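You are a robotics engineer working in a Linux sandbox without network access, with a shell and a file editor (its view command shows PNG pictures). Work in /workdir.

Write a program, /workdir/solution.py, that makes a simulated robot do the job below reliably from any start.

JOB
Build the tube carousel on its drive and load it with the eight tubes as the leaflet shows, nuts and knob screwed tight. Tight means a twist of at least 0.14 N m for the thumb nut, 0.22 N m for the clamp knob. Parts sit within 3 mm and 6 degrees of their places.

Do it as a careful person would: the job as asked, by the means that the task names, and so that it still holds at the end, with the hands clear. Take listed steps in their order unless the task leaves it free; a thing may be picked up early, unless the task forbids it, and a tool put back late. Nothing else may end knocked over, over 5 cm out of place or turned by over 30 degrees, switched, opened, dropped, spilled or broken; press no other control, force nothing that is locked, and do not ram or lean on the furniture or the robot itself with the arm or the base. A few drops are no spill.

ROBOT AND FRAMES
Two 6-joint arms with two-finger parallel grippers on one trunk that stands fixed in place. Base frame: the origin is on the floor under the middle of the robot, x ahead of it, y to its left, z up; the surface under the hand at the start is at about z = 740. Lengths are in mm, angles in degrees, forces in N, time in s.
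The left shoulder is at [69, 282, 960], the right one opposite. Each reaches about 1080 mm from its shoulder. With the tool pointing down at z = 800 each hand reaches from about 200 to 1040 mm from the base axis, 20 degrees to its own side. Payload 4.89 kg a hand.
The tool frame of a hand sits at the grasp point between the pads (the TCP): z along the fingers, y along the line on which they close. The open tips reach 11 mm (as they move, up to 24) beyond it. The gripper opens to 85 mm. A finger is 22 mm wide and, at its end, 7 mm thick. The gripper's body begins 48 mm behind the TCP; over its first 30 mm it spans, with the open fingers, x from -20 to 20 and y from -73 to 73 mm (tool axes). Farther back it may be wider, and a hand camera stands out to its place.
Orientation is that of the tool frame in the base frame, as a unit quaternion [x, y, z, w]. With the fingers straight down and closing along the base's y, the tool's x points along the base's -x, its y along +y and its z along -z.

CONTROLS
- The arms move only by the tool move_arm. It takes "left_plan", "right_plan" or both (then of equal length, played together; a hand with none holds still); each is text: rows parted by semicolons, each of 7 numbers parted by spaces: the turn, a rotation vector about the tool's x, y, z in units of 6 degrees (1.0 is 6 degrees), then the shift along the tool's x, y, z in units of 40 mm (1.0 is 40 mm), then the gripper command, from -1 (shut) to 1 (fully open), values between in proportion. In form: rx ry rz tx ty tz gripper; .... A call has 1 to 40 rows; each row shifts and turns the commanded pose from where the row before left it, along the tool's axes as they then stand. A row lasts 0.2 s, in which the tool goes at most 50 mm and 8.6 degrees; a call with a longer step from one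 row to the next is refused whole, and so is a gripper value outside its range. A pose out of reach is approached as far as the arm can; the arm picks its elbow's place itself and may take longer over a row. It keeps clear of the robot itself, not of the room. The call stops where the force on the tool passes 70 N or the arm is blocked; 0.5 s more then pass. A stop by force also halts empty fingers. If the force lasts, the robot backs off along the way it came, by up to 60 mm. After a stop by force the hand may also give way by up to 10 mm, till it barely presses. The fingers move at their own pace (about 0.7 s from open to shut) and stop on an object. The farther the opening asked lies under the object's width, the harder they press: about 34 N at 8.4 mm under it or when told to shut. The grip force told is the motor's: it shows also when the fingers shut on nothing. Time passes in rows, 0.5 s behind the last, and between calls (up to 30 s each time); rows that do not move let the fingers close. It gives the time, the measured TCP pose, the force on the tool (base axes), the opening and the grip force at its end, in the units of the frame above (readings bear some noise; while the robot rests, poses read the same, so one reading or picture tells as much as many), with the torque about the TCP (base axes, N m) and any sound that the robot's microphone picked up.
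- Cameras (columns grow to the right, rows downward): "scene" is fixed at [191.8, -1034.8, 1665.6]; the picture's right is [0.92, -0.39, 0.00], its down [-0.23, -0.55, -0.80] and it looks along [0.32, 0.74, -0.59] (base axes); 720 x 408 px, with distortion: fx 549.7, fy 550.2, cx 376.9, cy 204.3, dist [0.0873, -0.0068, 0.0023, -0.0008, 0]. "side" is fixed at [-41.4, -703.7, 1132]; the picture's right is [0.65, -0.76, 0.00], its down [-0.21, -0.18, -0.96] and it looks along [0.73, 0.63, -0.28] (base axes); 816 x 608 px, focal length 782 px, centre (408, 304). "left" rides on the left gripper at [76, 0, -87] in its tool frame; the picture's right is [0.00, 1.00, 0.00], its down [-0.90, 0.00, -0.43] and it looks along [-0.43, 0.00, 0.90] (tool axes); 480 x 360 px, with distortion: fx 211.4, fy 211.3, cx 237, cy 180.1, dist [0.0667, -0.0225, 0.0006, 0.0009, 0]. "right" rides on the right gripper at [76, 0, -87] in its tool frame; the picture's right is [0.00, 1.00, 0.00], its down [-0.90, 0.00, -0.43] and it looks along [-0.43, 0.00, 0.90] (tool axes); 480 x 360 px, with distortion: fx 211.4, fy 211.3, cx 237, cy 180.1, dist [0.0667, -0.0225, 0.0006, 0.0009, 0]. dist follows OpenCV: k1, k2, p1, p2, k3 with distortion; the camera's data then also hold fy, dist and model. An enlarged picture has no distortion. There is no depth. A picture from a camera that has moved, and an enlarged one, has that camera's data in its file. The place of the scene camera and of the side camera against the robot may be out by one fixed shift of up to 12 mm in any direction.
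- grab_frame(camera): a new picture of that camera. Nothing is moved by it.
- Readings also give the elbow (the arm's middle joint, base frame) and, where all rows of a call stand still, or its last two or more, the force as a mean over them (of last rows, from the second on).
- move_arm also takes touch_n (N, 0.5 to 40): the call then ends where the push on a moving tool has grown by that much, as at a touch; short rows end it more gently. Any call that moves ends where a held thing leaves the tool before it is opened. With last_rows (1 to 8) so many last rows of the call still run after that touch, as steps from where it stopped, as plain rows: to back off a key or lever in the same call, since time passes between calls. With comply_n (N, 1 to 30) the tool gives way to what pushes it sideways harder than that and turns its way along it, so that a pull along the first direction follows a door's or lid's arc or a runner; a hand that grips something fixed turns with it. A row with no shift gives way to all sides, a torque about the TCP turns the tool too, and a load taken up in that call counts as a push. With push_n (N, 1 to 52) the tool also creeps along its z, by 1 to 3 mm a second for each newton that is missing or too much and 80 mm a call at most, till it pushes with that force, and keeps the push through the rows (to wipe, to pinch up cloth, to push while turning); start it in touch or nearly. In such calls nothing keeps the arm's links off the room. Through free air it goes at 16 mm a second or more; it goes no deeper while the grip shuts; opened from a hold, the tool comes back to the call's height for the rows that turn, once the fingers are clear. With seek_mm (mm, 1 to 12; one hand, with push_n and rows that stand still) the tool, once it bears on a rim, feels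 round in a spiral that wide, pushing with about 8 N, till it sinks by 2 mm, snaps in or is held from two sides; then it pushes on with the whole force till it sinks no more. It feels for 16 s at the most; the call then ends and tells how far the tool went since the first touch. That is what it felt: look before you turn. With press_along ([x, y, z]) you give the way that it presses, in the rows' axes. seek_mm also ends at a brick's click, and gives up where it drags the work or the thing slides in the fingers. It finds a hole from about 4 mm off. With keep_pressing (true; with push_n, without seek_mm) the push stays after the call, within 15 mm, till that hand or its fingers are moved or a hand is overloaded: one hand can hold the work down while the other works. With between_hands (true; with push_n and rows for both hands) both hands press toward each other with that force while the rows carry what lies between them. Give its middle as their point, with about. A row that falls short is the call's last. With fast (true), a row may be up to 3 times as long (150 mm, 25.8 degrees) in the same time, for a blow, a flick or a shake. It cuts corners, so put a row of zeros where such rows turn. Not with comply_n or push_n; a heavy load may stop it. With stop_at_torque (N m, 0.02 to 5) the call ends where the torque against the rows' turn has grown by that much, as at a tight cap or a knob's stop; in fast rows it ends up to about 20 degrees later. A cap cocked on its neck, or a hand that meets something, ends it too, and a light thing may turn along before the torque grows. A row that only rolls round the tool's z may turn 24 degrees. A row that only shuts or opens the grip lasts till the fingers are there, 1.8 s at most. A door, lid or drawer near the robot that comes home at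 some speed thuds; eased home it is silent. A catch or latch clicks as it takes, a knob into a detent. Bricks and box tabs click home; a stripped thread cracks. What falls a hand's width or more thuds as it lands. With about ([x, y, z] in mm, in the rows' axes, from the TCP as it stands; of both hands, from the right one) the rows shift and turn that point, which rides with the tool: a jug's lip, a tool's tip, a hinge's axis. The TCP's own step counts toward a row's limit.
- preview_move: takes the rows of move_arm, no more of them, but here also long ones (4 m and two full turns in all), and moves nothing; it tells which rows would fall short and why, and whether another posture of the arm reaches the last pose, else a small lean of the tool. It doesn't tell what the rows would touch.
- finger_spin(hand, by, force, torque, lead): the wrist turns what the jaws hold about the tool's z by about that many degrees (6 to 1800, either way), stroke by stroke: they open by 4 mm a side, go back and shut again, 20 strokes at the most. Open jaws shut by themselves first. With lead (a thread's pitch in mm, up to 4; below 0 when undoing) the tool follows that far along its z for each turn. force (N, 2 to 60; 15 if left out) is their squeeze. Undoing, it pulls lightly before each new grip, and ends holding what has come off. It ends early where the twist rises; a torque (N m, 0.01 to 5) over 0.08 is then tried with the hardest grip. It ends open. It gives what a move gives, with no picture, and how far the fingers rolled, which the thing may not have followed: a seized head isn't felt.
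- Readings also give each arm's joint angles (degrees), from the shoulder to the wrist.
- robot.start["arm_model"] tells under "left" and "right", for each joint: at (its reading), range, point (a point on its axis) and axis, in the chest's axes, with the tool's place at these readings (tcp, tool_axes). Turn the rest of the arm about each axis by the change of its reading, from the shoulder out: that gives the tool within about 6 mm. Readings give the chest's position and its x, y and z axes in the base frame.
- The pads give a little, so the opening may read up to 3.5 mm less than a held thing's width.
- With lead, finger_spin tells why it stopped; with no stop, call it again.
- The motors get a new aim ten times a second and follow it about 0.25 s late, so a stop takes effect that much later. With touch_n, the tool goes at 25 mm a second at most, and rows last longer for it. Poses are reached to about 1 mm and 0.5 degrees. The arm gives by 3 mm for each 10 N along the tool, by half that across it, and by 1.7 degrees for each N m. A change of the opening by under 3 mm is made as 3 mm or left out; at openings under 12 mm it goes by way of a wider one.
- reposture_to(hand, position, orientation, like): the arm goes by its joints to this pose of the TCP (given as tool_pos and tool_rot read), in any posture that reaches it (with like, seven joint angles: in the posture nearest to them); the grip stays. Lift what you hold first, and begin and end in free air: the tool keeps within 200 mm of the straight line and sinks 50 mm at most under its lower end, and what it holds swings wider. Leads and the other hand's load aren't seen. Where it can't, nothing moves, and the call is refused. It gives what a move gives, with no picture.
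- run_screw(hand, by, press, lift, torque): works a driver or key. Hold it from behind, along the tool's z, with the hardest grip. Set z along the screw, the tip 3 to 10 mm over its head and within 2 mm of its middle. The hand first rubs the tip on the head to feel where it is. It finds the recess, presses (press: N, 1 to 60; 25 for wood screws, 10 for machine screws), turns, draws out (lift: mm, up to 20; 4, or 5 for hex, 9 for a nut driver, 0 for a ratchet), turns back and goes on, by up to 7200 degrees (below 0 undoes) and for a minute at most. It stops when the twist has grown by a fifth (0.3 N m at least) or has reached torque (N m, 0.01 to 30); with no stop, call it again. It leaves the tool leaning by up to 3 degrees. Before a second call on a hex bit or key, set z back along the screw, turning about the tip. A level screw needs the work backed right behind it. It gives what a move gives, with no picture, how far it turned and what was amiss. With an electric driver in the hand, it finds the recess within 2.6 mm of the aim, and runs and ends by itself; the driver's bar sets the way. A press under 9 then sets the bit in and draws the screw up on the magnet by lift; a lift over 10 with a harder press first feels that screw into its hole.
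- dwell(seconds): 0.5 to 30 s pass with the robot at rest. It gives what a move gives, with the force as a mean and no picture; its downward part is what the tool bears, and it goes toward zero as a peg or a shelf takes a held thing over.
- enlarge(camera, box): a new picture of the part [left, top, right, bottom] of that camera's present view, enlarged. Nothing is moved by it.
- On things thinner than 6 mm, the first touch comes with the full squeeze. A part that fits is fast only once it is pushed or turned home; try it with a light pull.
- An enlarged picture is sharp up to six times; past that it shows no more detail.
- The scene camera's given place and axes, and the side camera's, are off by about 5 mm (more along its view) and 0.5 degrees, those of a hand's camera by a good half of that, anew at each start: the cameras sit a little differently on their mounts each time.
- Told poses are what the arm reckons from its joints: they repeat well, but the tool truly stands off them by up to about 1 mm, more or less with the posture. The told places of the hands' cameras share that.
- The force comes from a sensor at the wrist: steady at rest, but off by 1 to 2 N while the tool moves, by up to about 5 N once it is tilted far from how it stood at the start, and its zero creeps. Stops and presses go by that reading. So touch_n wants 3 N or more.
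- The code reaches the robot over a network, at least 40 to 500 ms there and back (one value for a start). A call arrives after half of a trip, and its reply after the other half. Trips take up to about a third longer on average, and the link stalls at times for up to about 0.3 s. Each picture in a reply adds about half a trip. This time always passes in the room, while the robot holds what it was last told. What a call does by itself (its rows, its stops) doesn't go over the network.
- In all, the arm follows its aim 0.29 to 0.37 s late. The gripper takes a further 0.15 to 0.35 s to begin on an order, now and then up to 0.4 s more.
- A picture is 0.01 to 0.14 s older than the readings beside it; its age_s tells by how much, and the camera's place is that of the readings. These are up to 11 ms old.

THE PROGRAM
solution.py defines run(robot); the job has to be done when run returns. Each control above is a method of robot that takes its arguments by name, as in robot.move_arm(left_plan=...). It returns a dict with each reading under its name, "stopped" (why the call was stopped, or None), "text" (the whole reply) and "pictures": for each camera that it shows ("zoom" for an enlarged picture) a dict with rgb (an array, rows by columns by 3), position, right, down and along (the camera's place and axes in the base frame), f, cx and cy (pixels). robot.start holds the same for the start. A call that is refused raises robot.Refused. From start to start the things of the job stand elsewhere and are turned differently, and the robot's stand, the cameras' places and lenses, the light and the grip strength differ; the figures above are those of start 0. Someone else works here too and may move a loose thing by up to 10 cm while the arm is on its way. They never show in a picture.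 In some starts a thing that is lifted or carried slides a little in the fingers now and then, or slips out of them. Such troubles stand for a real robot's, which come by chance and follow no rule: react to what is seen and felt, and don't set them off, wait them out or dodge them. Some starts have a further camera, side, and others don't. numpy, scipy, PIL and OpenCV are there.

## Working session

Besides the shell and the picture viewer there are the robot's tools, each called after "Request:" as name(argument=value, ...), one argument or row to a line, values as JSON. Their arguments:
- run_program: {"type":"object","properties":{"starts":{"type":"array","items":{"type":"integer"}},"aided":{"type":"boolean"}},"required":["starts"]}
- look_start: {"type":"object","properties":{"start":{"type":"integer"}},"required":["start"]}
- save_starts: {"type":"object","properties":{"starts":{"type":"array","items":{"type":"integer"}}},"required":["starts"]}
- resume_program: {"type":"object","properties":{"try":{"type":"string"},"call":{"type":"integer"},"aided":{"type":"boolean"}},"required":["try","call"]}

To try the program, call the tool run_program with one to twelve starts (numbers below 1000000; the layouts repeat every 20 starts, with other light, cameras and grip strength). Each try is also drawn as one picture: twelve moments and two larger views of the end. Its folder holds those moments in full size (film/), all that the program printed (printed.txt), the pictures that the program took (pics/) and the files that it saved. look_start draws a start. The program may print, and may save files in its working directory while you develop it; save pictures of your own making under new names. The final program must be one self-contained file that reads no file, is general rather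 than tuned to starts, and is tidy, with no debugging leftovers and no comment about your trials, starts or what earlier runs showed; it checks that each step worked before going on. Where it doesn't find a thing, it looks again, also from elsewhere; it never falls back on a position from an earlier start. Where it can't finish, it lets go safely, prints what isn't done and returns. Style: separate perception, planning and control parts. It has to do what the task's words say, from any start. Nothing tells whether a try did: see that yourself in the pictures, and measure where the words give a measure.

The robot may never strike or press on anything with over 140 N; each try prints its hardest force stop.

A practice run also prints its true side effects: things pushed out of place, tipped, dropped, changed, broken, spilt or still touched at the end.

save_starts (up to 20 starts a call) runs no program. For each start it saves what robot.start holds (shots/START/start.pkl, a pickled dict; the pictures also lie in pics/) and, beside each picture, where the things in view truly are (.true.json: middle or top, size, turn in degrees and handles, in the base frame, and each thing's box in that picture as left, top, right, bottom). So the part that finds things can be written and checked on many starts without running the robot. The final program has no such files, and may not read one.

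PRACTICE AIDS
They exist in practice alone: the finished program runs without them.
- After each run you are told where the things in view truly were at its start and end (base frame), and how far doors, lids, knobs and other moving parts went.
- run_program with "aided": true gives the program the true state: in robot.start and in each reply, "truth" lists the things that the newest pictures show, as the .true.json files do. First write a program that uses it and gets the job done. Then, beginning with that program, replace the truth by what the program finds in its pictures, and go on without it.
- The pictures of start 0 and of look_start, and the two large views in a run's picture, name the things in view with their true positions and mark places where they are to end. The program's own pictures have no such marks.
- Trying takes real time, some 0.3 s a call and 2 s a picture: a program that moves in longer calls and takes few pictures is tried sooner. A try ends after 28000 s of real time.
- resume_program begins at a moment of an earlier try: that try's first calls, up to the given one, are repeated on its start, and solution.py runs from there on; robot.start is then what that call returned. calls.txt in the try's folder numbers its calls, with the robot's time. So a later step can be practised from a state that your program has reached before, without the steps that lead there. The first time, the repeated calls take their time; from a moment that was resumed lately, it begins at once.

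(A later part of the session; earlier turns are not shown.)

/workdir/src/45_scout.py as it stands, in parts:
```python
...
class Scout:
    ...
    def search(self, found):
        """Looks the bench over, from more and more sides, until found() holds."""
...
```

View /workdir/runs/026_start67/film.png

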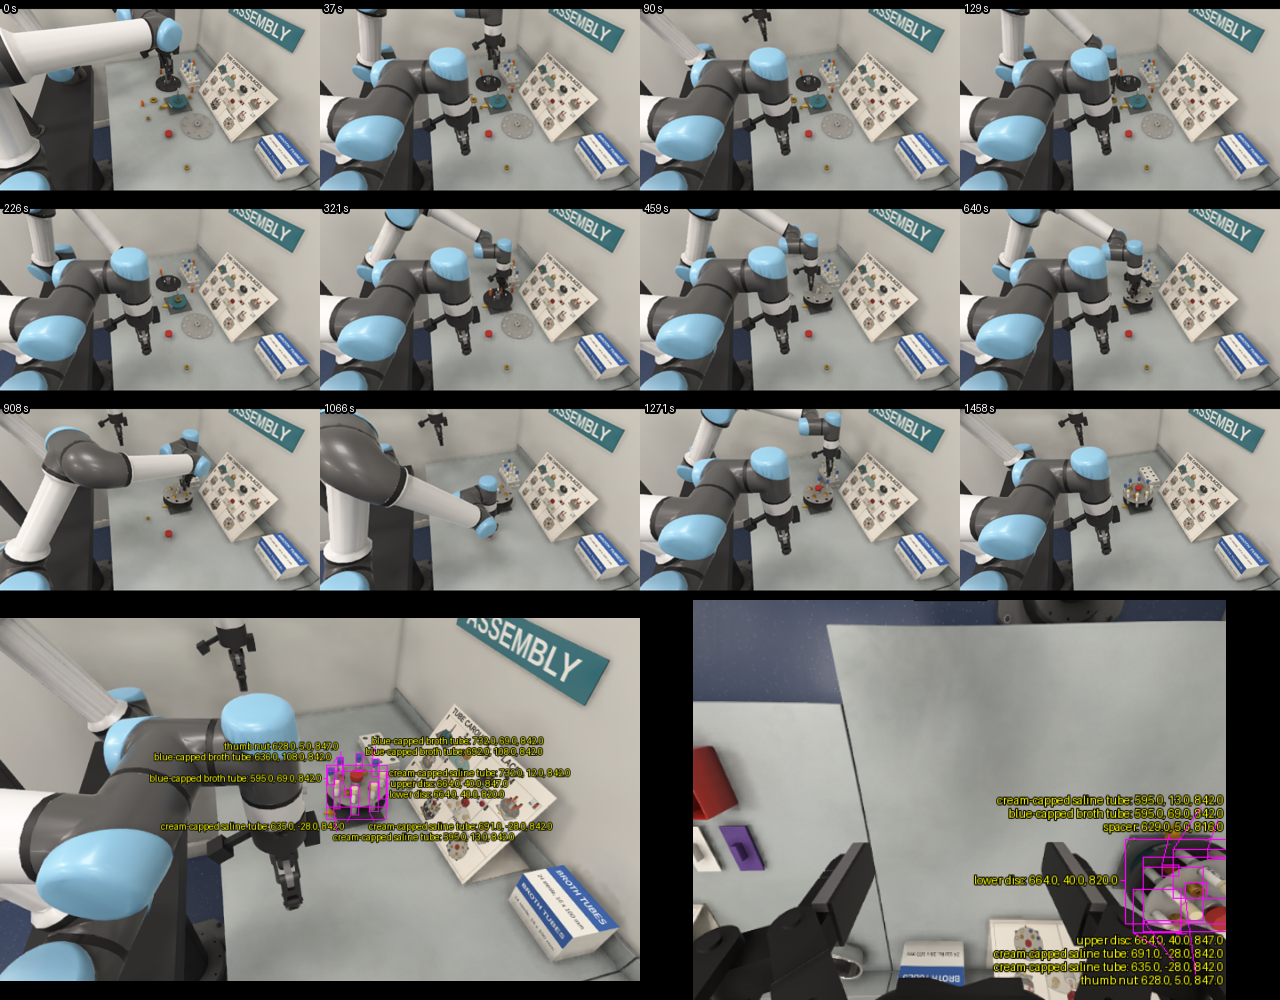

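```bash
cd /workdir; cat dev_tail.py; cat f.sh ov.py; python3 - <<'EOF'
import numpy as np
a=np.radians(22.5+45*np.arange(8)); P=74*np.stack([np.cos(a),np.sin(a)],1)
D={60:((664,-10),[(595,-36),(634,-78),(695,56),(639,60),(734,17),(597,21),(691,-79),(732,-41)]),
61:((664,40),[(691,-28),(634,-28),(694,107),(638,110),(733,67),(596,70),(595,13),(732,9)]),
63:((614,-10),[(545,-36),(584,-77),(644,58),(587,60),(683,17),(547,21),(641,-79),(682,-40)]),
67:((664,40),[(691,-28),(635,-28),(692,108),(636,108),(732,69),(595,69),(595,13),(732,12)])}
for s,(c,t) in D.items():
    print(s,[round(float(np.linalg.norm(P+c-p,axis=1).min()),1) for p in np.array(t)])
EOF
```

```text
# ---------------- development tracer ----------------
import pickle as _pk, time as _time, traceback as _tb, os as _os
np.set_printoptions(precision=2, suppress=True, linewidth=200)
_T = {'n': 0, 'clock': 0.0, 'file': None, 'log': [], 'k': 0, 'cpu': 0}
def _tr(*a):
    _T['file'].write('%d %.0f ' % (_T['n'], _T['clock']) + ' '.join(str(x) for x in a) + '\n'); _T['file'].flush()
class _Rec:
    def __init__(s, robot): s._r = robot; s.start = robot.start; s.Refused = robot.Refused
    def __getattr__(s, name):
        f = getattr(s._r, name)
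        def call(**kw):
            r = f(**kw); _T['n'] += 1; _T['clock'] = r.get('clock', _T['clock'])
            rec = {k: v for k, v in r.items() if k != 'pictures'}
            rec['pictures'] = {c: {**{k: v for k, v in p.items() if k != 'rgb'}, 'jpg': cv2.imencode('.jpg', np.asarray(p['rgb']), [1, 97])[1]} for c, p in (r.get('pictures') or {}).items()}
            _T['log'].append((name, kw, rec))
            if name not in ('enlarge', 'grab_frame'):
                h = kw.get('hand') or ('left' if 'left_plan' in kw else 'right')
                known = ('tool_pos', 'tool_rot', 'force', 'ft_torque', 'width', 'joint', 'elbow', 'chest', 'clock', 'truth')
                extra = [l[:200] for l in r['text'].split('\n') if l and not any(k in l.split(':')[0] for k in known)]
                R = Rotation.from_quat(r[h + '_tool_rot']).as_matrix()
                _tr('   ', name[:4], h[0], len(kw.get(h + '_plan', '').split(';')), {k: v for k, v in kw.items() if 'plan' not in k and k not in ('hand', 'press_along')} or '', r[h + '_tool_pos'], 'q6', r[h + '_joint angles'][-1], 'tilt %.0f' % angle_between(R[:, 2], -Z), 'F', r[h + '_force'], 'w', r[h + '_width'], r[h + '_finger_force'], extra or '')
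            return r
        return call
def _overlay(view, shape, s, tag):
    im = view.rgb[:, :, ::-1].copy(); o = shape(s.pose.local(view.camera.p)).placed(s.pose)
    for u, ok in zip(view.project(o.points), view.sees(o.points)):
        if np.all(np.abs(u) < 5000): cv2.circle(im, tuple(int(round(a * 16)) for a in u), 12, (0, 255, 0) if ok else (0, 0, 255), -1, cv2.LINE_AA, 4)
    cv2.putText(im, '%d %s q%.2f v%.2f' % (_T['n'], tag, s.quality, s.visible), (4, 14), 0, .5, (0, 255, 255), 1)
    _T['log'].append(('overlay', (_T['n'], tag), cv2.imencode('.jpg', im, [1, 88])[1]))
_locate, _in_grip, _part_shape, _calibrate, _plan = locate, locate_in_grip, part_shape, calibrate, plan_transfer
def part_shape(kind):
    f = _part_shape(kind); f.kind = kind; return f
def locate(view, shape, guess, reach, turns=None):
    s = _locate(view, shape, guess, reach, turns); kind = getattr(shape, 'kind', None); tag = kind.name if kind else shape.__name__
    if shape is not screw_shape: _tr('  locate', tag, s.pose.p, 'moved', (s.pose.p - guess.p)[:2], 'yaw %.2f q%.2f v%.2f' % (s.pose.yaw, s.quality, s.visible), 'col %.2f' % colour_share(view, kind, s.pose) if kind else '')
    _overlay(view, shape, s, tag); return s
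def locate_in_grip(view, kind, guess):
    s = _in_grip(view, kind, guess)
    _tr('  in grip', kind.name, 'shift', s.pose.p - guess.p, 'turn', guess.turn_to(s.pose), 'in tool', view.tool.local(s.pose.p), 'q%.2f v%.2f' % (s.quality, s.visible))
    _overlay(view, part_shape(kind), s, 'grip ' + kind.name); return s
_leaning, _on_post, _recognise = locate_leaning, locate_on_post, recognise
def locate_leaning(view, kind, guesses, reach):
    s = _leaning(view, kind, guesses, reach); p = Part(kind, s.pose)
    _tr('  leaning', kind.name, p.body, 'lean %.0f az %.0f q%.2f v%.2f col %.2f' % (p.lean, bearing(s.pose.axis), s.quality, s.visible, colour_share(view, kind, s.pose)))
    _overlay(view, part_shape(kind), s, 'lean ' + kind.name); return s
def locate_on_post(view, kind, lowest, span):
    s = _on_post(view, kind, lowest, span)
    _tr('  on post', kind.name, s.pose.p - lowest.p, 'yaw %.2f q%.2f v%.2f col %.2f' % (s.pose.yaw, s.quality, s.visible, colour_share(view, kind, s.pose)))
    _overlay(view, part_shape(kind), s, 'post ' + kind.name); return s
_ldisc = locate_leaning_disc
def locate_leaning_disc(view, kind, spot, propped=False):
    t = _time.process_time(); s = _ldisc(view, kind, spot, propped)
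    if s is None: return _tr('  leaning', kind.name, None)
    _tr('  leaning', kind.name, s.pose.p, 'lean %.1f az %.0f q%.2f v%.2f col %.2f %.1fs' % (Part(kind, s.pose).lean, bearing(s.pose.axis), s.quality, s.visible, colour_share(view, kind, s.pose), _time.process_time() - t))
    _overlay(view, part_shape(kind), s, 'lean ' + kind.name); return s
def recognise(view, spot, kinds):
    p = _recognise(view, spot, kinds); _tr('  RECOGNISED', kinds[0].colour, spot.round(), p and (p.kind.name, p.body, 'lean %.0f' % p.lean)); return p
def calibrate(screws, drive):
    m, d, e = _calibrate(screws, drive); _tr('  calibrate', len(screws), CAMERA.local(m.p), CAMERA.turn_to(m), d.p, 'yaw %.2f err %.3f' % (d.yaw, e)); return m, d, e
def plan_transfer(part, berths, solids, *a):
    t = _time.process_time(); p = _plan(part, berths, solids, *a)
    _tr(' plan', part.kind.name, part.pose.p, 'lean %.0f' % part.lean, p and (p.side, 'tilt %.0f>%.0f' % (angle_between((p.frame @ p.hold.grip).axis, -Z), angle_between((p.berth.pose @ p.hold.grip).axis, -Z)), p.lift, 'cost %.0f' % p.cost, a, np.array(p.hold.widths), p.berth.pose.p, 'lean %.0f' % p.berth.pose.pitch), '%.1fs' % (_time.process_time() - t)); return p
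def _wrap(cls, name):
    f = getattr(cls, name)
    def g(self, *a, **k):
        _tr(name.upper(), *[x.name if isinstance(x, Kind) else x.kind.name if isinstance(x, Part) else x.pose.p if isinstance(x, Berth) else '' for x in a])
        try: return f(self, *a, **k)
        except Setback as e:
            if not getattr(e, 'told', 0): _tr('SETBACK', e); e.told = 1
            raise
    setattr(cls, name, g)
for _c, _n in ((Job, 'advance'), (Job, 'pick'), (Job, 'put'), (Job, 'lower'), (Job, 'screw_down'), (Job, 'confirm'), (Job, 'regroup'), (Job, 'set_down'), (Job, 'empty'), (Job, 'straighten_carousel'), (Scout, 'scan'), (Scout, 'take_stock'), (Scout, 'search'), (Hand, 'seek')): _wrap(_c, _n)
def _plain(o):
    if isinstance(o, Kind): return {'$k': o.name}
    if isinstance(o, Pose): return {'$p': (o.p.tolist(), o.R.tolist())}
    if isinstance(o, Part): return {'$part': (o.kind.name, o.pose.p.tolist(), o.pose.R.tolist())}
    if isinstance(o, np.ndarray): return {'$a': o.tolist()}
    if isinstance(o, list): return [_plain(x) for x in o]
    return float(o) if isinstance(o, np.floating) else o
def _unplain(o):
    K = {k.name: k for k in STEPS}
    if isinstance(o, list): return [_unplain(x) for x in o]
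    if isinstance(o, dict):
        (t, v), = o.items()
        return K[v] if t == '$k' else Pose(*v) if t == '$p' else Part(K[v[0]], Pose(*v[1:])) if t == '$part' else np.array(v)
    return o
def _state(job):
    b = job.bench
    return {'bench': {k: _plain(getattr(b, k)) for k in ('drive', 'rack', 'leaflet', 'carousel', 'loose', 'fitted')}, 'open': {k.name: _plain(v) for k, v in b.open_spots.items()}, 'active': job.scout.active.side,
            'hands': {s: {k: _plain(getattr(h, k)) for k in ('mount', 'white', 'bias', 'drive', 'load', 'gripped', 'asked', 'pose', 'opening')} for s, h in job.hands.items()}}
def _restore(job, S):
    for k, v in S['bench'].items(): setattr(job.bench, k, _unplain(v))
    job.bench.open_spots = {k: _unplain(S['open'][k.name]) for k in STEPS}
    for s, d in S['hands'].items():
        for k, v in d.items(): setattr(job.hands[s], k, _unplain(v))
    job.scout.active = job.hands[S['active']]
def _snap(name):
    f = getattr(Job, name)
    def g(self, *a):
        _T['log'].append(('overlay', (_T['n'], 'state ' + name), _state(self))); return f(self, *a)
    setattr(Job, name, g)
_snap('advance'); _snap('regroup')
_travel = Hand.travel
def _trav(self, goal, opening=None):
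    try: return _travel(self, goal, opening)
    except Setback as e:
        _tr('SETBACK', e); e.told = 1; raise
Hand.travel = _trav
_carry = Job.carry_out
def _co(self):
    try: return _carry(self)
    except Exception as e:
        if not isinstance(e, (Setback, Impasse)): _tr('CRASH', _tb.format_exc()); print('CRASH', repr(e))
        raise
Job.carry_out = _co
_run = run
def run(robot):
    _T['file'] = open('trace.txt', 'w'); t0 = _time.time()
    try: _run(_Rec(robot))
    except Exception: _tr(_tb.format_exc()); raise
    finally:
        _tr('END real %.0f cpu %.0f' % (_time.time() - t0, _time.process_time()))
        _pk.dump(({k: v for k, v in robot.start.items()}, _T['log']), open('rec.pkl', 'wb'))
#!/bin/bash
awk -v a=$2 -v b=$3 '$1>=a && $1<=b' runs/$1/trace.txt | sed -E 's/ +/ /g; s/-capped//; s/array//g; s/stopped in row ([0-9]+).*changed by/stop \1/; s/\{.touch_n.: ([0-9.]+)\}/T\1/' | grep -v "SCAN\|EMPTY\|SEARCH\|ADVANCE" | cut -c1-${4:-150}
import sys,pickle,cv2,numpy as np
# ov.py run_start out cols scale call[:tag-substring] ...   (call = overlay; 'p123' = raw picture of call 123)
def load(run): return pickle.load(open(f'/workdir/runs/{run}/rec.pkl','rb'))
def calls(log): return [None]+[e for e in log if e[0]!='overlay']
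if __name__=='__main__':
    run,out,cols,scale=sys.argv[1],sys.argv[2],int(sys.argv[3]),float(sys.argv[4]); ims=[]; cache={}
    for a in sys.argv[5:]:
        if '_start' in a: run=a; continue
        if run not in cache: cache[run]=load(run)[1]
        log=cache[run]
        if a[0]=='p':
            e=calls(log)[int(a[1:])]
            for c,p in e[2]['pictures'].items():
                im=cv2.imdecode(p['jpg'],1)[:,:,::-1].copy(); cv2.putText(im,a,(4,14),0,.5,(0,255,255),1); ims.append(im)
        else:
            n,_,tag=a.partition(':')
            ims+=[cv2.imdecode(e[2],1) for e in log if e[0]=='overlay' and e[1][0]==int(n) and tag in e[1][1] and not e[1][1].startswith('state')]
    ims=[cv2.resize(im,(int(480*scale),int(360*scale)),interpolation=cv2.INTER_AREA) for im in ims]
    while len(ims)%cols: ims.append(np.zeros_like(ims[0]))
    cv2.imwrite('/workdir/view/'+out+'.png',np.vstack([np.hstack(ims[i:i+cols]) for i in range(0,len(ims),cols)]))
60 [2.4, 1.7, 3.6, 3.7, 2.1, 3.0, 1.5, 2.7]
61 [1.4, 1.7, 2.2, 2.8, 1.5, 1.7, 1.5, 2.7]
63 [2.4, 2.2, 1.7, 2.1, 1.5, 3.0, 1.5, 1.7]
67 [1.4, 0.8, 0.5, 0.5, 0.8, 0.9, 1.5, 0.5]
```

```bash
cd /workdir && ls runs | tail -40; ls runs/025_start34; grep -n "stop_at_torque': 0.5\|stop_at_torque=0.5\|straighten" runs/025_start3[2-5]/trace.txt | cut -c1-300 | head -20
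```

```text
023_start17
023_start18
023_start19
023_start7
024_start20
024_start21
024_start22
024_start23
024_start24
024_start25
024_start26
024_start27
024_start28
024_start29
024_start30
024_start31
025_start32
025_start33
025_start34
025_start35
025_start36
025_start37
025_start38
025_start39
025_start42
025_start44
025_start48
025_start50
026_start60
026_start61
026_start62
026_start63
026_start64
026_start65
026_start66
026_start67
026_start68
026_start69
026_start70
026_start71
calls.txt
film
film.png
pics
printed.txt
rec.pkl
solution.py
trace.txt
runs/025_start33/trace.txt:523:405 975     move l 1 {'stop_at_torque': 0.5} [613.9, -10.2, 864.6] q6 26.6 tilt 0 F [-0.2, 0.3, 0.8] w 32.0 17.5 
runs/025_start34/trace.txt:517:402 1025     move r 1 {'stop_at_torque': 0.5} [615.0, -10.5, 864.5] q6 25.1 tilt 0 F [0.2, 0.4, 0.1] w 31.9 20.5 
runs/025_start35/trace.txt:526:406 932     move r 1 {'stop_at_torque': 0.5} [614.5, -10.1, 865.2] q6 25.4 tilt 0 F [-0.1, -3.5, 0.4] w 31.9 18.6 
```

```bash
cd /workdir && cat > t39.py <<'EOF'
import glob,re
for d in sorted(glob.glob('runs/02[45]_start*')):
    out=[];last=None;phase=''
    seq=[]
    for l in open(d+'/trace.txt'):
        m=re.search(r'locate upper disc .*yaw (-?[\d.]+) q([\d.]+)',l)
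        if m: seq.append('%.1f'%((float(m[1])+45)%90-45))
        elif 'SCREW_DOWN' in l: seq.append('<'+('K' if 'knob' in l else 'n'))
        elif re.search(r' fing ',l): seq.append('T')
        elif 'STRAIGHTEN' in l: seq.append('|S')
        elif "'stop_at_torque': 0.5" in l: seq.append('roll')
        elif 'PUT' in l: seq.append('put')
    s=' '.join(seq); i=s.index('<n')
    a,b=s[i:].split('|S',1)
    nuts=re.findall(r'T (-?[\d.]+)',a)
    k,t=b.split('T',1)
    tv=[x for x in t.split() if re.match(r'-?\d',x)]
    print(d[5:],'nuts',nuts,'|',k,'T',tv[0],'... end',tv[-3:])
EOF
python3 t39.py; grep -h "calibrate" runs/02[45]_start*/trace.txt | sed 's/.*yaw/yaw/' | awk '{print $2}' | sort -n | sed -n '1p;$p'
```

```text
024_start20 nuts ['1.0', '-0.5', '0.8', '0.7'] |  put -0.2 <K  T -0.1 ... end ['0.1', '-0.0', '0.1']
024_start21 nuts ['1.8', '-0.4', '-1.1', '-1.1'] |  put -1.1 <K  T -1.1 ... end ['-0.7', '-0.5', '-0.4']
024_start22 nuts ['-2.4', '-2.1', '-2.5', '-2.4'] |  -2.4 roll 0.0 put -0.1 <K  T 0.1 ... end ['-0.1', '0.5', '0.4']
024_start23 nuts ['-1.8', '-2.2', '-1.8', '-1.8'] |  -1.9 roll -0.0 put -0.1 <K  T -0.1 ... end ['0.1', '-0.1', '-0.0']
024_start24 nuts ['-2.0', '-2.3', '-2.0', '-2.4'] |  -2.3 roll -0.2 put -0.0 <K  T -0.1 ... end ['0.0', '0.2', '0.1']
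024_start25 nuts ['-1.6', '-1.8', '0.2', '-3.2'] |  -3.2 roll -0.5 put -0.4 <K  T -0.4 ... end ['-0.1', '0.0', '-0.2']
024_start26 nuts ['-1.1', '-0.2', '-1.8', '-1.7'] |  -1.6 roll 0.1 put 0.1 <K  T 0.1 ... end ['-0.0', '0.1', '0.1']
024_start27 nuts ['-0.7', '-2.2', '-1.7', '-1.0'] |  -2.1 roll 0.0 put 0.2 <K  T 0.1 ... end ['-0.2', '-0.0', '-0.0']
024_start28 nuts ['-0.9', '-1.5', '-2.1', '-1.9'] |  -2.1 roll -0.3 put -0.3 <K  T -0.2 ... end ['-0.2', '-0.4', '-0.6']
024_start29 nuts ['-1.2', '-0.7', '-0.8', '-1.2'] |  -1.3 roll -0.2 put -0.2 <K  T -0.1 ... end ['-0.1', '0.2', '0.2']
024_start30 nuts ['-0.6', '-0.7', '-1.1', '-0.8'] |  put -0.8 <K  T -0.8 ... end ['-0.4', '-0.6', '-0.8']
024_start31 nuts ['-2.4', '0.1', '-0.8', '-2.2'] |  -2.3 roll -0.5 put -0.6 <K  T -0.5 ... end ['-0.2', '-0.0', '-0.0']
025_start32 nuts ['-1.7', '-1.2', '-0.4', '-0.8'] |  put -0.7 <K  T -0.6 ... end ['-0.5', '-0.3', '-0.6']
025_start33 nuts ['-1.0', '-0.8', '-0.8', '-1.4'] |  -1.4 roll -0.5 put -6.5 put -0.5 <K  T -0.3 ... end ['-0.4', '-0.0', '-0.3']
025_start34 nuts ['-0.3', '-0.7', '-0.7', '-2.7'] |  -2.5 roll 0.1 put 0.1 <K  T 0.2 ... end ['-0.1', '-0.2', '-0.3']
025_start35 nuts ['-1.1', '-1.4', '-1.6', '-2.9'] |  -2.8 roll -0.3 put -0.3 <K  T -0.4 ... end ['-0.1', '0.4', '-0.0']
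025_start36 nuts ['-0.9', '-0.8', '-1.9', '-1.9'] |  -2.2 roll -0.1 put -0.1 <K  T -0.0 ... end ['-0.2', '0.1', '0.2']
025_start37 nuts ['0.3', '-0.3', '-0.8', '-1.5'] |  -1.3 roll -0.0 put -0.2 <K  T -0.3 ... end ['0.1', '0.4', '0.2']
025_start38 nuts ['-1.5', '-1.2', '-1.6', '-2.1'] |  -1.6 roll -0.4 put 0.0 <K  T 0.2 ... end ['-0.1', '-0.1', '-0.1']
025_start39 nuts ['-0.1', '0.5', '0.9', '2.0'] |  1.0 roll 0.4 put -0.2 <K  T -0.1 ... end ['0.7', '1.0', '0.6']
025_start42 nuts ['0.1', '0.4', '0.2', '-1.2'] |  -1.1 roll 0.2 put 0.5 <K  T 0.6 ... end ['0.3', '0.5', '0.4']
025_start44 nuts ['-1.9', '-2.8', '-1.7', '-1.2'] |  -2.6 roll -0.1 put -0.0 <K  T 0.0 ... end ['-1.1', '0.6', '-0.2']
025_start48 nuts ['-1.7', '-2.3', '-2.8', '-2.0'] |  -2.2 roll 0.1 put 0.2 <K  T 0.1 ... end ['0.6', '0.3', '0.2']
025_start50 nuts ['-1.6', '-2.3', '-2.3', '-2.4'] |  -2.2 roll -0.1 put -0.1 <K  T -0.1 ... end ['0.0', '0.4', '0.3']
-0.39
0.41
```

```bash
cd /workdir && ./f.sh 025_start34 396 470 190
```

```text
396 1014 locate upper disc [614.12 -9.97 836. ] moved [-0.77 -0.57] yaw -2.70 q0.70 v0.71 col 0.89
397 1014 on post thumb nut [ 0.15 0.57 -0.43] yaw -2.70 q0.95 v0.93 col 1.00
397 1014 STRAIGHTEN_CAROUSEL 
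398 1019 move r 15 [614.2, -11.4, 910.0] q6 28.0 tilt 0 F [0.4, 0.6, 0.0] w 44.3 0.1 
399 1019 locate upper disc [614.4 -9.29 836. ] moved [0.28 0.68] yaw -2.52 q0.71 v0.80 col 1.00
400 1022 move r 12 T8.0 [614.9, -10.0, 864.4] q6 27.8 tilt 0 F [0.0, -0.4, -0.9] w 44.3 0.1 
401 1024 move r 1 [615.0, -10.5, 864.5] q6 27.7 tilt 0 F [0.6, -0.2, -0.1] w 31.9 19.6 
402 1025 move r 1 {'stop_at_torque': 0.5} [615.0, -10.5, 864.5] q6 25.1 tilt 0 F [0.2, 0.4, 0.1] w 31.9 20.5 
403 1027 move r 1 [615.0, -10.5, 864.5] q6 25.1 tilt 0 F [0.3, 0.2, -0.3] w 44.7 0.1 
404 1028 move r 4 [614.6, -10.3, 909.1] q6 25.1 tilt 0 F [-0.2, 0.3, -1.2] w 44.7 0.1 
405 1028 locate upper disc [614.39 -9.22 836. ] moved [-0.01 0.07] yaw 0.11 q0.75 v0.80 col 1.00
405 1028 plan clamp knob [ 617.48 -361.18 740. ] lean 0 ('right', 'tilt 0>0', ([ 0., 0., 45.]), 'cost 18', (), ([39.5, 39.5]), ([614.39, -9.22, 865.5 ]), 'lean -0') 0.1s
405 1028 PICK 
406 1034 move r 18 [617.9, -362.3, 812.2] q6 7.1 tilt 0 F [-0.6, 0.1, -0.1] w 51.7 0.0 
407 1034 locate clamp knob [ 616.69 -360.83 740. ] moved [-0.79 0.35] yaw 0.00 q0.90 v1.00 col 1.00
407 1034 locate clamp knob [ 616.69 -360.83 740. ] moved [-0.79 0.35] yaw 0.00 q0.90 v1.00 col 1.00
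407 1034 locate clamp knob [ 622.46 -362.49 762. ] moved [ 0.75 -0.22] yaw 180.00 q0.18 v1.00 col 1.00
408 1038 move r 12 T8.0 [616.6, -361.7, 767.2] q6 7.1 tilt 0 F [0.4, 0.1, -0.3] w 51.7 0.1 
409 1039 move r 1 [616.7, -361.7, 767.4] q6 7.2 tilt 0 F [-0.2, 0.3, 0.6] w 39.7 28.9 
410 1039 locate clamp knob [ 616.99 -360.49 740. ] moved [0.3 0.34] yaw -15.00 q0.92 v0.92 col 1.00
411 1043 move r 11 T25 [616.2, -361.4, 812.1] q6 7.2 tilt 0 F [0.6, 0.2, -0.8] w 39.7 28.7 
411 1043 PUT [614.39 -9.22 865.5 ]
412 1049 move r 24 [613.4, -10.2, 918.0] q6 -4.8 tilt 0 F [-0.4, 0.3, -0.1] w 39.7 28.9 
413 1049 in grip clamp knob shift [-0.03 -0.01 0.04] turn [ 0. -0. 0.2] in tool [-0.08 0.23 27.3 ] q0.94 v0.92
414 1049 locate upper disc [614.5 -9.39 836. ] moved [ 0.11 -0.17] yaw 0.07 q0.75 v0.63 col 1.00
414 1049 LOWER [614.5 -9.39 865.5 ]
415 1052 move r 3 [614.6, -9.8, 904.5] q6 -4.4 tilt 0 F [0.3, -0.4, 0.4] w 39.7 29.0 
416 1054 move r 10 T8.0 [614.2, -9.8, 892.8] q6 -4.4 tilt 0 F [-0.1, 4.2, -1.1] w 39.7 28.9 ["stop 10 as much as was asked; the commanded pose now lies on the row's line, as far along as the
417 1056 move r 1 [614.6, -10.9, 892.7] q6 -4.5 tilt 0 F [-0.2, 0.0, -0.4] w 51.7 0.1 
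418 1058 move r 4 [614.2, -11.0, 937.4] q6 -4.5 tilt 0 F [-0.5, -0.6, -0.7] w 51.7 0.0 
418 1058 SCREW_DOWN clamp knob 
419 1063 move r 22 [614.5, -10.8, 923.9] q6 -160.4 tilt 0 F [0.4, 0.8, 0.2] w 51.7 0.0 
420 1063 locate clamp knob [614.46 -9.54 865.5 ] moved [-0.04 -0.16] yaw 30.11 q0.87 v1.00 col 1.00
421 1066 move r 8 T8.0 [614.4, -9.7, 893.4] q6 -160.3 tilt 0 F [0.0, 0.6, -0.5] w 51.7 0.2 
422 1067 move r 1 [614.5, -10.0, 893.6] q6 -160.4 tilt 0 F [0.0, 0.6, 0.1] w 39.9 17.8 
423 1072 move r 14 {'stop_at_torque': 0.1} [614.1, -9.8, 892.4] q6 160.1 tilt 0 F [-0.5, -0.4, -2.6] w 39.9 17.9 
424 1075 move r 1 [614.1, -9.9, 893.4] q6 160.1 tilt 0 F [0.0, 0.0, -0.4] w 48.7 0.0 
425 1078 move r 14 [614.3, -10.0, 893.6] q6 -159.9 tilt 0 F [-0.1, -0.4, 0.6] w 48.7 0.1 
426 1080 move r 1 [614.6, -11.1, 891.5] q6 -160.0 tilt 0 F [-0.2, 0.9, -0.1] w 48.7 0.2 
427 1081 move r 1 [614.4, -10.1, 891.9] q6 -160.0 tilt 0 F [0.1, 1.3, -0.6] w 39.7 18.1 
428 1085 move r 14 {'stop_at_torque': 0.1} [614.3, -10.0, 890.7] q6 159.8 tilt 0 F [0.7, 2.7, -0.8] w 39.7 18.4 
429 1086 move r 1 [614.3, -10.9, 891.9] q6 159.8 tilt 0 F [0.3, 0.4, 0.0] w 48.3 0.1 
430 1090 move r 14 [614.0, -10.8, 891.6] q6 -160.5 tilt 0 F [-0.1, -0.3, -0.2] w 48.3 0.0 
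431 1091 move r 1 [614.4, -10.9, 890.6] q6 -160.3 tilt 0 F [-0.1, 0.0, 0.0] w 48.3 0.1 
432 1093 move r 1 [614.0, -10.0, 890.9] q6 -160.3 tilt 0 F [-0.1, -0.1, 0.2] w 39.3 18.3 
433 1098 move r 14 {'stop_at_torque': 0.1} [614.2, -10.0, 889.5] q6 160.0 tilt 0 F [-0.5, 0.3, -3.1] w 39.3 18.2 
434 1101 move r 1 [614.1, -10.0, 890.6] q6 160.0 tilt 0 F [0.3, 0.1, -0.1] w 48.7 0.0 
435 1104 move r 14 [614.9, -9.7, 890.8] q6 -160.2 tilt 0 F [-0.3, 0.2, -0.4] w 48.7 0.0 
436 1106 move r 1 [613.5, -11.5, 889.3] q6 -160.2 tilt 0 F [-0.7, 0.4, -0.6] w 48.7 0.0 
437 1107 move r 1 [613.6, -10.4, 889.6] q6 -160.2 tilt 0 F [-1.3, 4.0, 1.7] w 39.9 18.2 
438 1112 move r 14 {'stop_at_torque': 0.1} [613.7, -10.5, 888.4] q6 160.4 tilt 0 F [-0.9, 3.7, 0.2] w 39.9 18.4 
439 1114 move r 1 [614.1, -11.3, 889.4] q6 159.9 tilt 0 F [0.1, -0.2, -0.2] w 48.7 0.1 
440 1117 move r 14 [613.9, -11.2, 889.2] q6 -160.1 tilt 0 F [0.7, 0.8, 0.4] w 48.7 0.1 
441 1118 move r 1 [614.6, -10.2, 888.2] q6 -159.8 tilt 0 F [0.3, -0.1, 0.3] w 48.7 0.1 
442 1120 move r 1 [614.7, -10.2, 888.3] q6 -159.7 tilt 0 F [0.2, 0.5, 0.7] w 39.7 18.4 
443 1124 move r 14 {'stop_at_torque': 0.1} [614.4, -9.7, 887.2] q6 159.8 tilt 0 F [1.5, 3.1, -1.0] w 39.7 18.4 
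444 1125 move r 1 [614.5, -10.7, 888.2] q6 159.7 tilt 0 F [0.2, -0.2, -0.3] w 48.3 0.1 
445 1129 move r 14 [614.0, -10.4, 888.4] q6 -160.1 tilt 0 F [0.0, 0.6, -0.3] w 48.3 0.2 
446 1130 move r 1 [614.1, -10.2, 887.3] q6 -159.9 tilt 0 F [-0.1, 0.8, -0.4] w 48.3 0.0 
447 1132 move r 1 [613.8, -9.9, 887.3] q6 -159.9 tilt 0 F [-3.5, -0.6, 0.8] w 39.3 18.1 
448 1136 move r 14 {'stop_at_torque': 0.1} [613.9, -10.3, 886.2] q6 160.0 tilt 0 F [-3.0, 0.1, -0.1] w 39.3 18.7 
449 1137 move r 1 [614.0, -10.4, 887.2] q6 159.8 tilt 0 F [0.2, 0.2, 0.3] w 49.1 0.2 
450 1141 move r 14 [614.2, -10.6, 887.0] q6 -160.1 tilt 0 F [0.4, 0.1, -0.4] w 49.1 0.0 
451 1142 move r 1 [614.4, -10.3, 886.3] q6 -159.9 tilt 0 F [0.2, -0.1, -0.2] w 49.1 0.0 
452 1144 move r 7 [614.4, -10.5, 886.3] q6 0.1 tilt 0 F [0.2, 0.5, 0.0] w 49.1 0.0 
453 1173 fing r 1 {'by': 720, 'lead': 1.25, 'torque': 0.32} [614.1, -10.2, 885.0] q6 34.5 tilt 0 F [-0.2, 0.4, -0.1] w 58.4 0.2 ['fingers rolled: 249.0', 'strokes: 4', 'stopped: the twist at
454 1174 move r 4 [614.1, -10.1, 930.0] q6 34.5 tilt 0 F [0.7, -0.1, -0.4] w 58.4 0.1 
454 1174 CONFIRM clamp knob 
455 1174 locate upper disc [614.55 -9.27 836. ] moved [0.04 0.12] yaw 0.19 q0.76 v0.68 col 1.00
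456 1174 on post clamp knob [-0.33 0.22 0.33] yaw 0.17 q0.96 v1.00 col 1.00
456 1174 plan blue tube [755.45 200.33 744. ] lean 0 ('left', 'tilt 0>0', ([ 0., 0., 45.]), 'cost 12', (), ([18.3, 18.3]), ([642.63, 59.2 , 792. ]), 'lean -0') 0.2s
457 1179 move r 12 [399.6, -380.4, 1061.0] q6 -16.2 tilt 0 F [0.5, 0.1, -0.5] w 85.3 0.0 
457 1179 PICK 
458 1182 move l 12 [754.9, 200.6, 888.9] q6 -37.9 tilt 0 F [0.5, -0.2, -0.7] w 30.9 0.0 
459 1182 locate blue tube [755.61 200.05 744. ] moved [ 0.16 -0.28] yaw 0.00 q0.74 v0.76 col 1.00
460 1186 move l 12 T8.0 [755.2, 199.4, 845.0] q6 -38.3 tilt 0 F [-0.1, 0.4, 0.5] w 30.9 0.0 
461 1188 move l 1 [755.2, 199.4, 845.2] q6 -38.3 tilt 0 F [0.2, 0.6, 0.6] w 18.5 16.9 
462 1188 locate blue tube [755.73 199.39 744. ] moved [ 0.11 -0.66] yaw -45.00 q0.71 v0.56 col 1.00
463 1192 move l 11 T25 [756.0, 199.9, 889.8] q6 -38.3 tilt 0 F [0.0, -0.4, -1.0] w 18.5 17.0 
463 1192 PUT [642.63 59.2 792. ]
464 1198 move l 24 [642.0, 58.8, 961.6] q6 5.6 tilt 0 F [0.0, 0.0, 0.3] w 18.5 17.7 
465 1198 in grip blue tube shift [-0. 0.01 -0.16] turn [-0. -0. 0.01] in tool [ 0.28 -0.35 101.75] q0.92 v1.00
466 1198 locate upper disc [614.48 -10.17 836. ] moved [-0.06 -0.9 ] yaw -0.24 q0.56 v0.65 col 1.00
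466 1198 LOWER [643.08 58.08 792. ]
467 1200 move l 3 [643.1, 58.0, 946.4] q6 5.7 tilt 0 F [0.0, 0.6, 0.1] w 18.5 17.7 
468 1205 move l 19 T8.0 [642.6, 58.3, 893.1] q6 5.2 tilt 0 F [-0.4, 0.5, 7.0] w 18.5 17.2 
469 1207 move l 1 [642.5, 58.3, 893.1] q6 5.2 tilt 0 F [0.0, -0.1, 0.3] w 30.9 0.1 
470 1208 move l 4 [642.3, 58.4, 958.0] q6 5.2 tilt 0 F [0.5, 0.1, -0.8] w 30.9 0.0 
470 1208 CONFIRM blue tube 
```

```bash
cd /workdir && for s in 60 61 63 62; do echo "== $s"; n=$(grep finger_spin runs/026_start$s/calls.txt | sed -n 4p | cut -d' ' -f1); awk -v n=$n '$1>=n && $1<=n+32 {printf "%s:%s(%s) ", $1, substr($4,1,4), $2} END{print ""}' runs/026_start$s/calls.txt; grep finger_spin runs/026_start$s/calls.txt | tr '\n' ';'; echo; done; ls runs/026_start60/pics | wc -l; ls runs/026_start60/pics | sed -n '1,6p;200,210p'; cat runs/026_start60/pics/$(ls runs/026_start60/pics | grep json | sed -n 100p)
```

```text
== 60
380:fing(902.6) 381:move(904.1) 382:enla(904.2) 383:enla(904.4) 384:move(909.8) 385:enla(909.9) 386:move(913.2) 387:move(914.5) 388:enla(914.6) 389:move(917.6) 390:move(924.2) 391:enla(924.3) 392:enla(924.5) 393:move(925.9) 394:move(928.6) 395:move(929.9) 396:move(931.5) 397:move(936.7) 398:enla(936.8) 399:move(939.2) 400:move(940.6) 401:move(946.6) 402:move(948.9) 403:move(952.4) 404:move(953.4) 405:move(954.9) 406:move(960.1) 407:move(962.4) 408:move(965.9) 409:move(966.9) 410:move(968.4) 411:move(972.4) 412:move(973.7) 
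225 480.4 s finger_spin;276 619.4 s finger_spin;328 760.7 s finger_spin;380 902.6 s finger_spin;431 1044.2 s finger_spin;
== 61
394:fing(915.7) 395:move(917.2) 396:enla(917.3) 397:enla(917.4) 398:move(922.6) 399:enla(922.6) 400:move(925.9) 401:move(927.3) 402:enla(927.4) 403:move(930.3) 404:move(936.3) 405:enla(936.3) 406:enla(936.4) 407:move(937.8) 408:move(940.3) 409:move(941.5) 410:move(943.0) 411:move(948.1) 412:enla(948.2) 413:move(950.5) 414:move(951.7) 415:move(958.1) 416:move(960.2) 417:move(963.7) 418:move(964.5) 419:move(965.8) 420:move(970.9) 421:move(972.1) 422:move(975.5) 423:move(976.4) 424:move(977.6) 425:move(981.5) 426:move(982.8) 
240 502.6 s finger_spin;292 641.9 s finger_spin;343 775.6 s finger_spin;394 915.7 s finger_spin;445 1052.8 s finger_spin;
== 63
375:fing(855.1) 376:move(856.6) 377:enla(856.7) 378:enla(856.8) 379:move(862.4) 380:enla(862.5) 381:move(865.8) 382:move(867.2) 383:enla(867.2) 384:move(870.2) 385:move(874.4) 386:enla(874.4) 387:enla(874.5) 388:move(876.0) 389:move(878.4) 390:move(879.7) 391:move(881.2) 392:move(886.5) 393:enla(886.5) 394:move(888.9) 395:move(891.4) 396:move(895.7) 397:move(897.0) 398:move(900.6) 399:move(901.5) 400:move(902.9) 401:move(907.2) 402:move(908.5) 403:move(912.2) 404:move(913.1) 405:move(914.5) 406:move(919.2) 407:move(920.6) 
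222 448.0 s finger_spin;273 585.5 s finger_spin;324 719.8 s finger_spin;375 855.1 s finger_spin;426 993.3 s finger_spin;
== 62
390:fing(930.3) 391:move(931.8) 392:enla(932.0) 393:enla(932.3) 394:move(936.1) 395:enla(936.3) 396:move(939.6) 397:move(941.1) 398:move(942.0) 399:move(943.6) 400:move(945.1) 401:enla(945.3) 402:move(948.8) 403:move(951.5) 404:enla(951.7) 405:move(955.1) 406:move(956.4) 407:enla(956.6) 408:move(959.6) 409:move(965.2) 410:enla(965.3) 411:enla(965.6) 412:move(967.1) 413:move(969.5) 414:move(970.9) 415:move(972.5) 416:move(977.7) 417:enla(977.9) 418:move(980.3) 419:move(981.9) 420:move(987.1) 421:move(989.2) 422:move(992.8) 
236 505.0 s finger_spin;287 649.8 s finger_spin;338 785.5 s finger_spin;390 930.3 s finger_spin;450 1080.7 s finger_spin;
362
000_left.json
000_left.png
000_right.json
000_right.png
000_scene.json
000_scene.png
214_zoom.png
217_zoom.json
217_zoom.png
218_zoom.json
218_zoom.png
225_zoom.json
225_zoom.png
265_zoom.json
265_zoom.png
266_zoom.json
266_zoom.png
{"position": [697.0, -435.0, 852.8], "right": [0.2567, 0.9665, 0.001], "down": [0.8732, -0.2324, 0.4285], "along": [0.4144, -0.1091, -0.9036], "f": 1272.6, "cx": 234.1, "cy": -59.5, "age_s": 0.033}
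```

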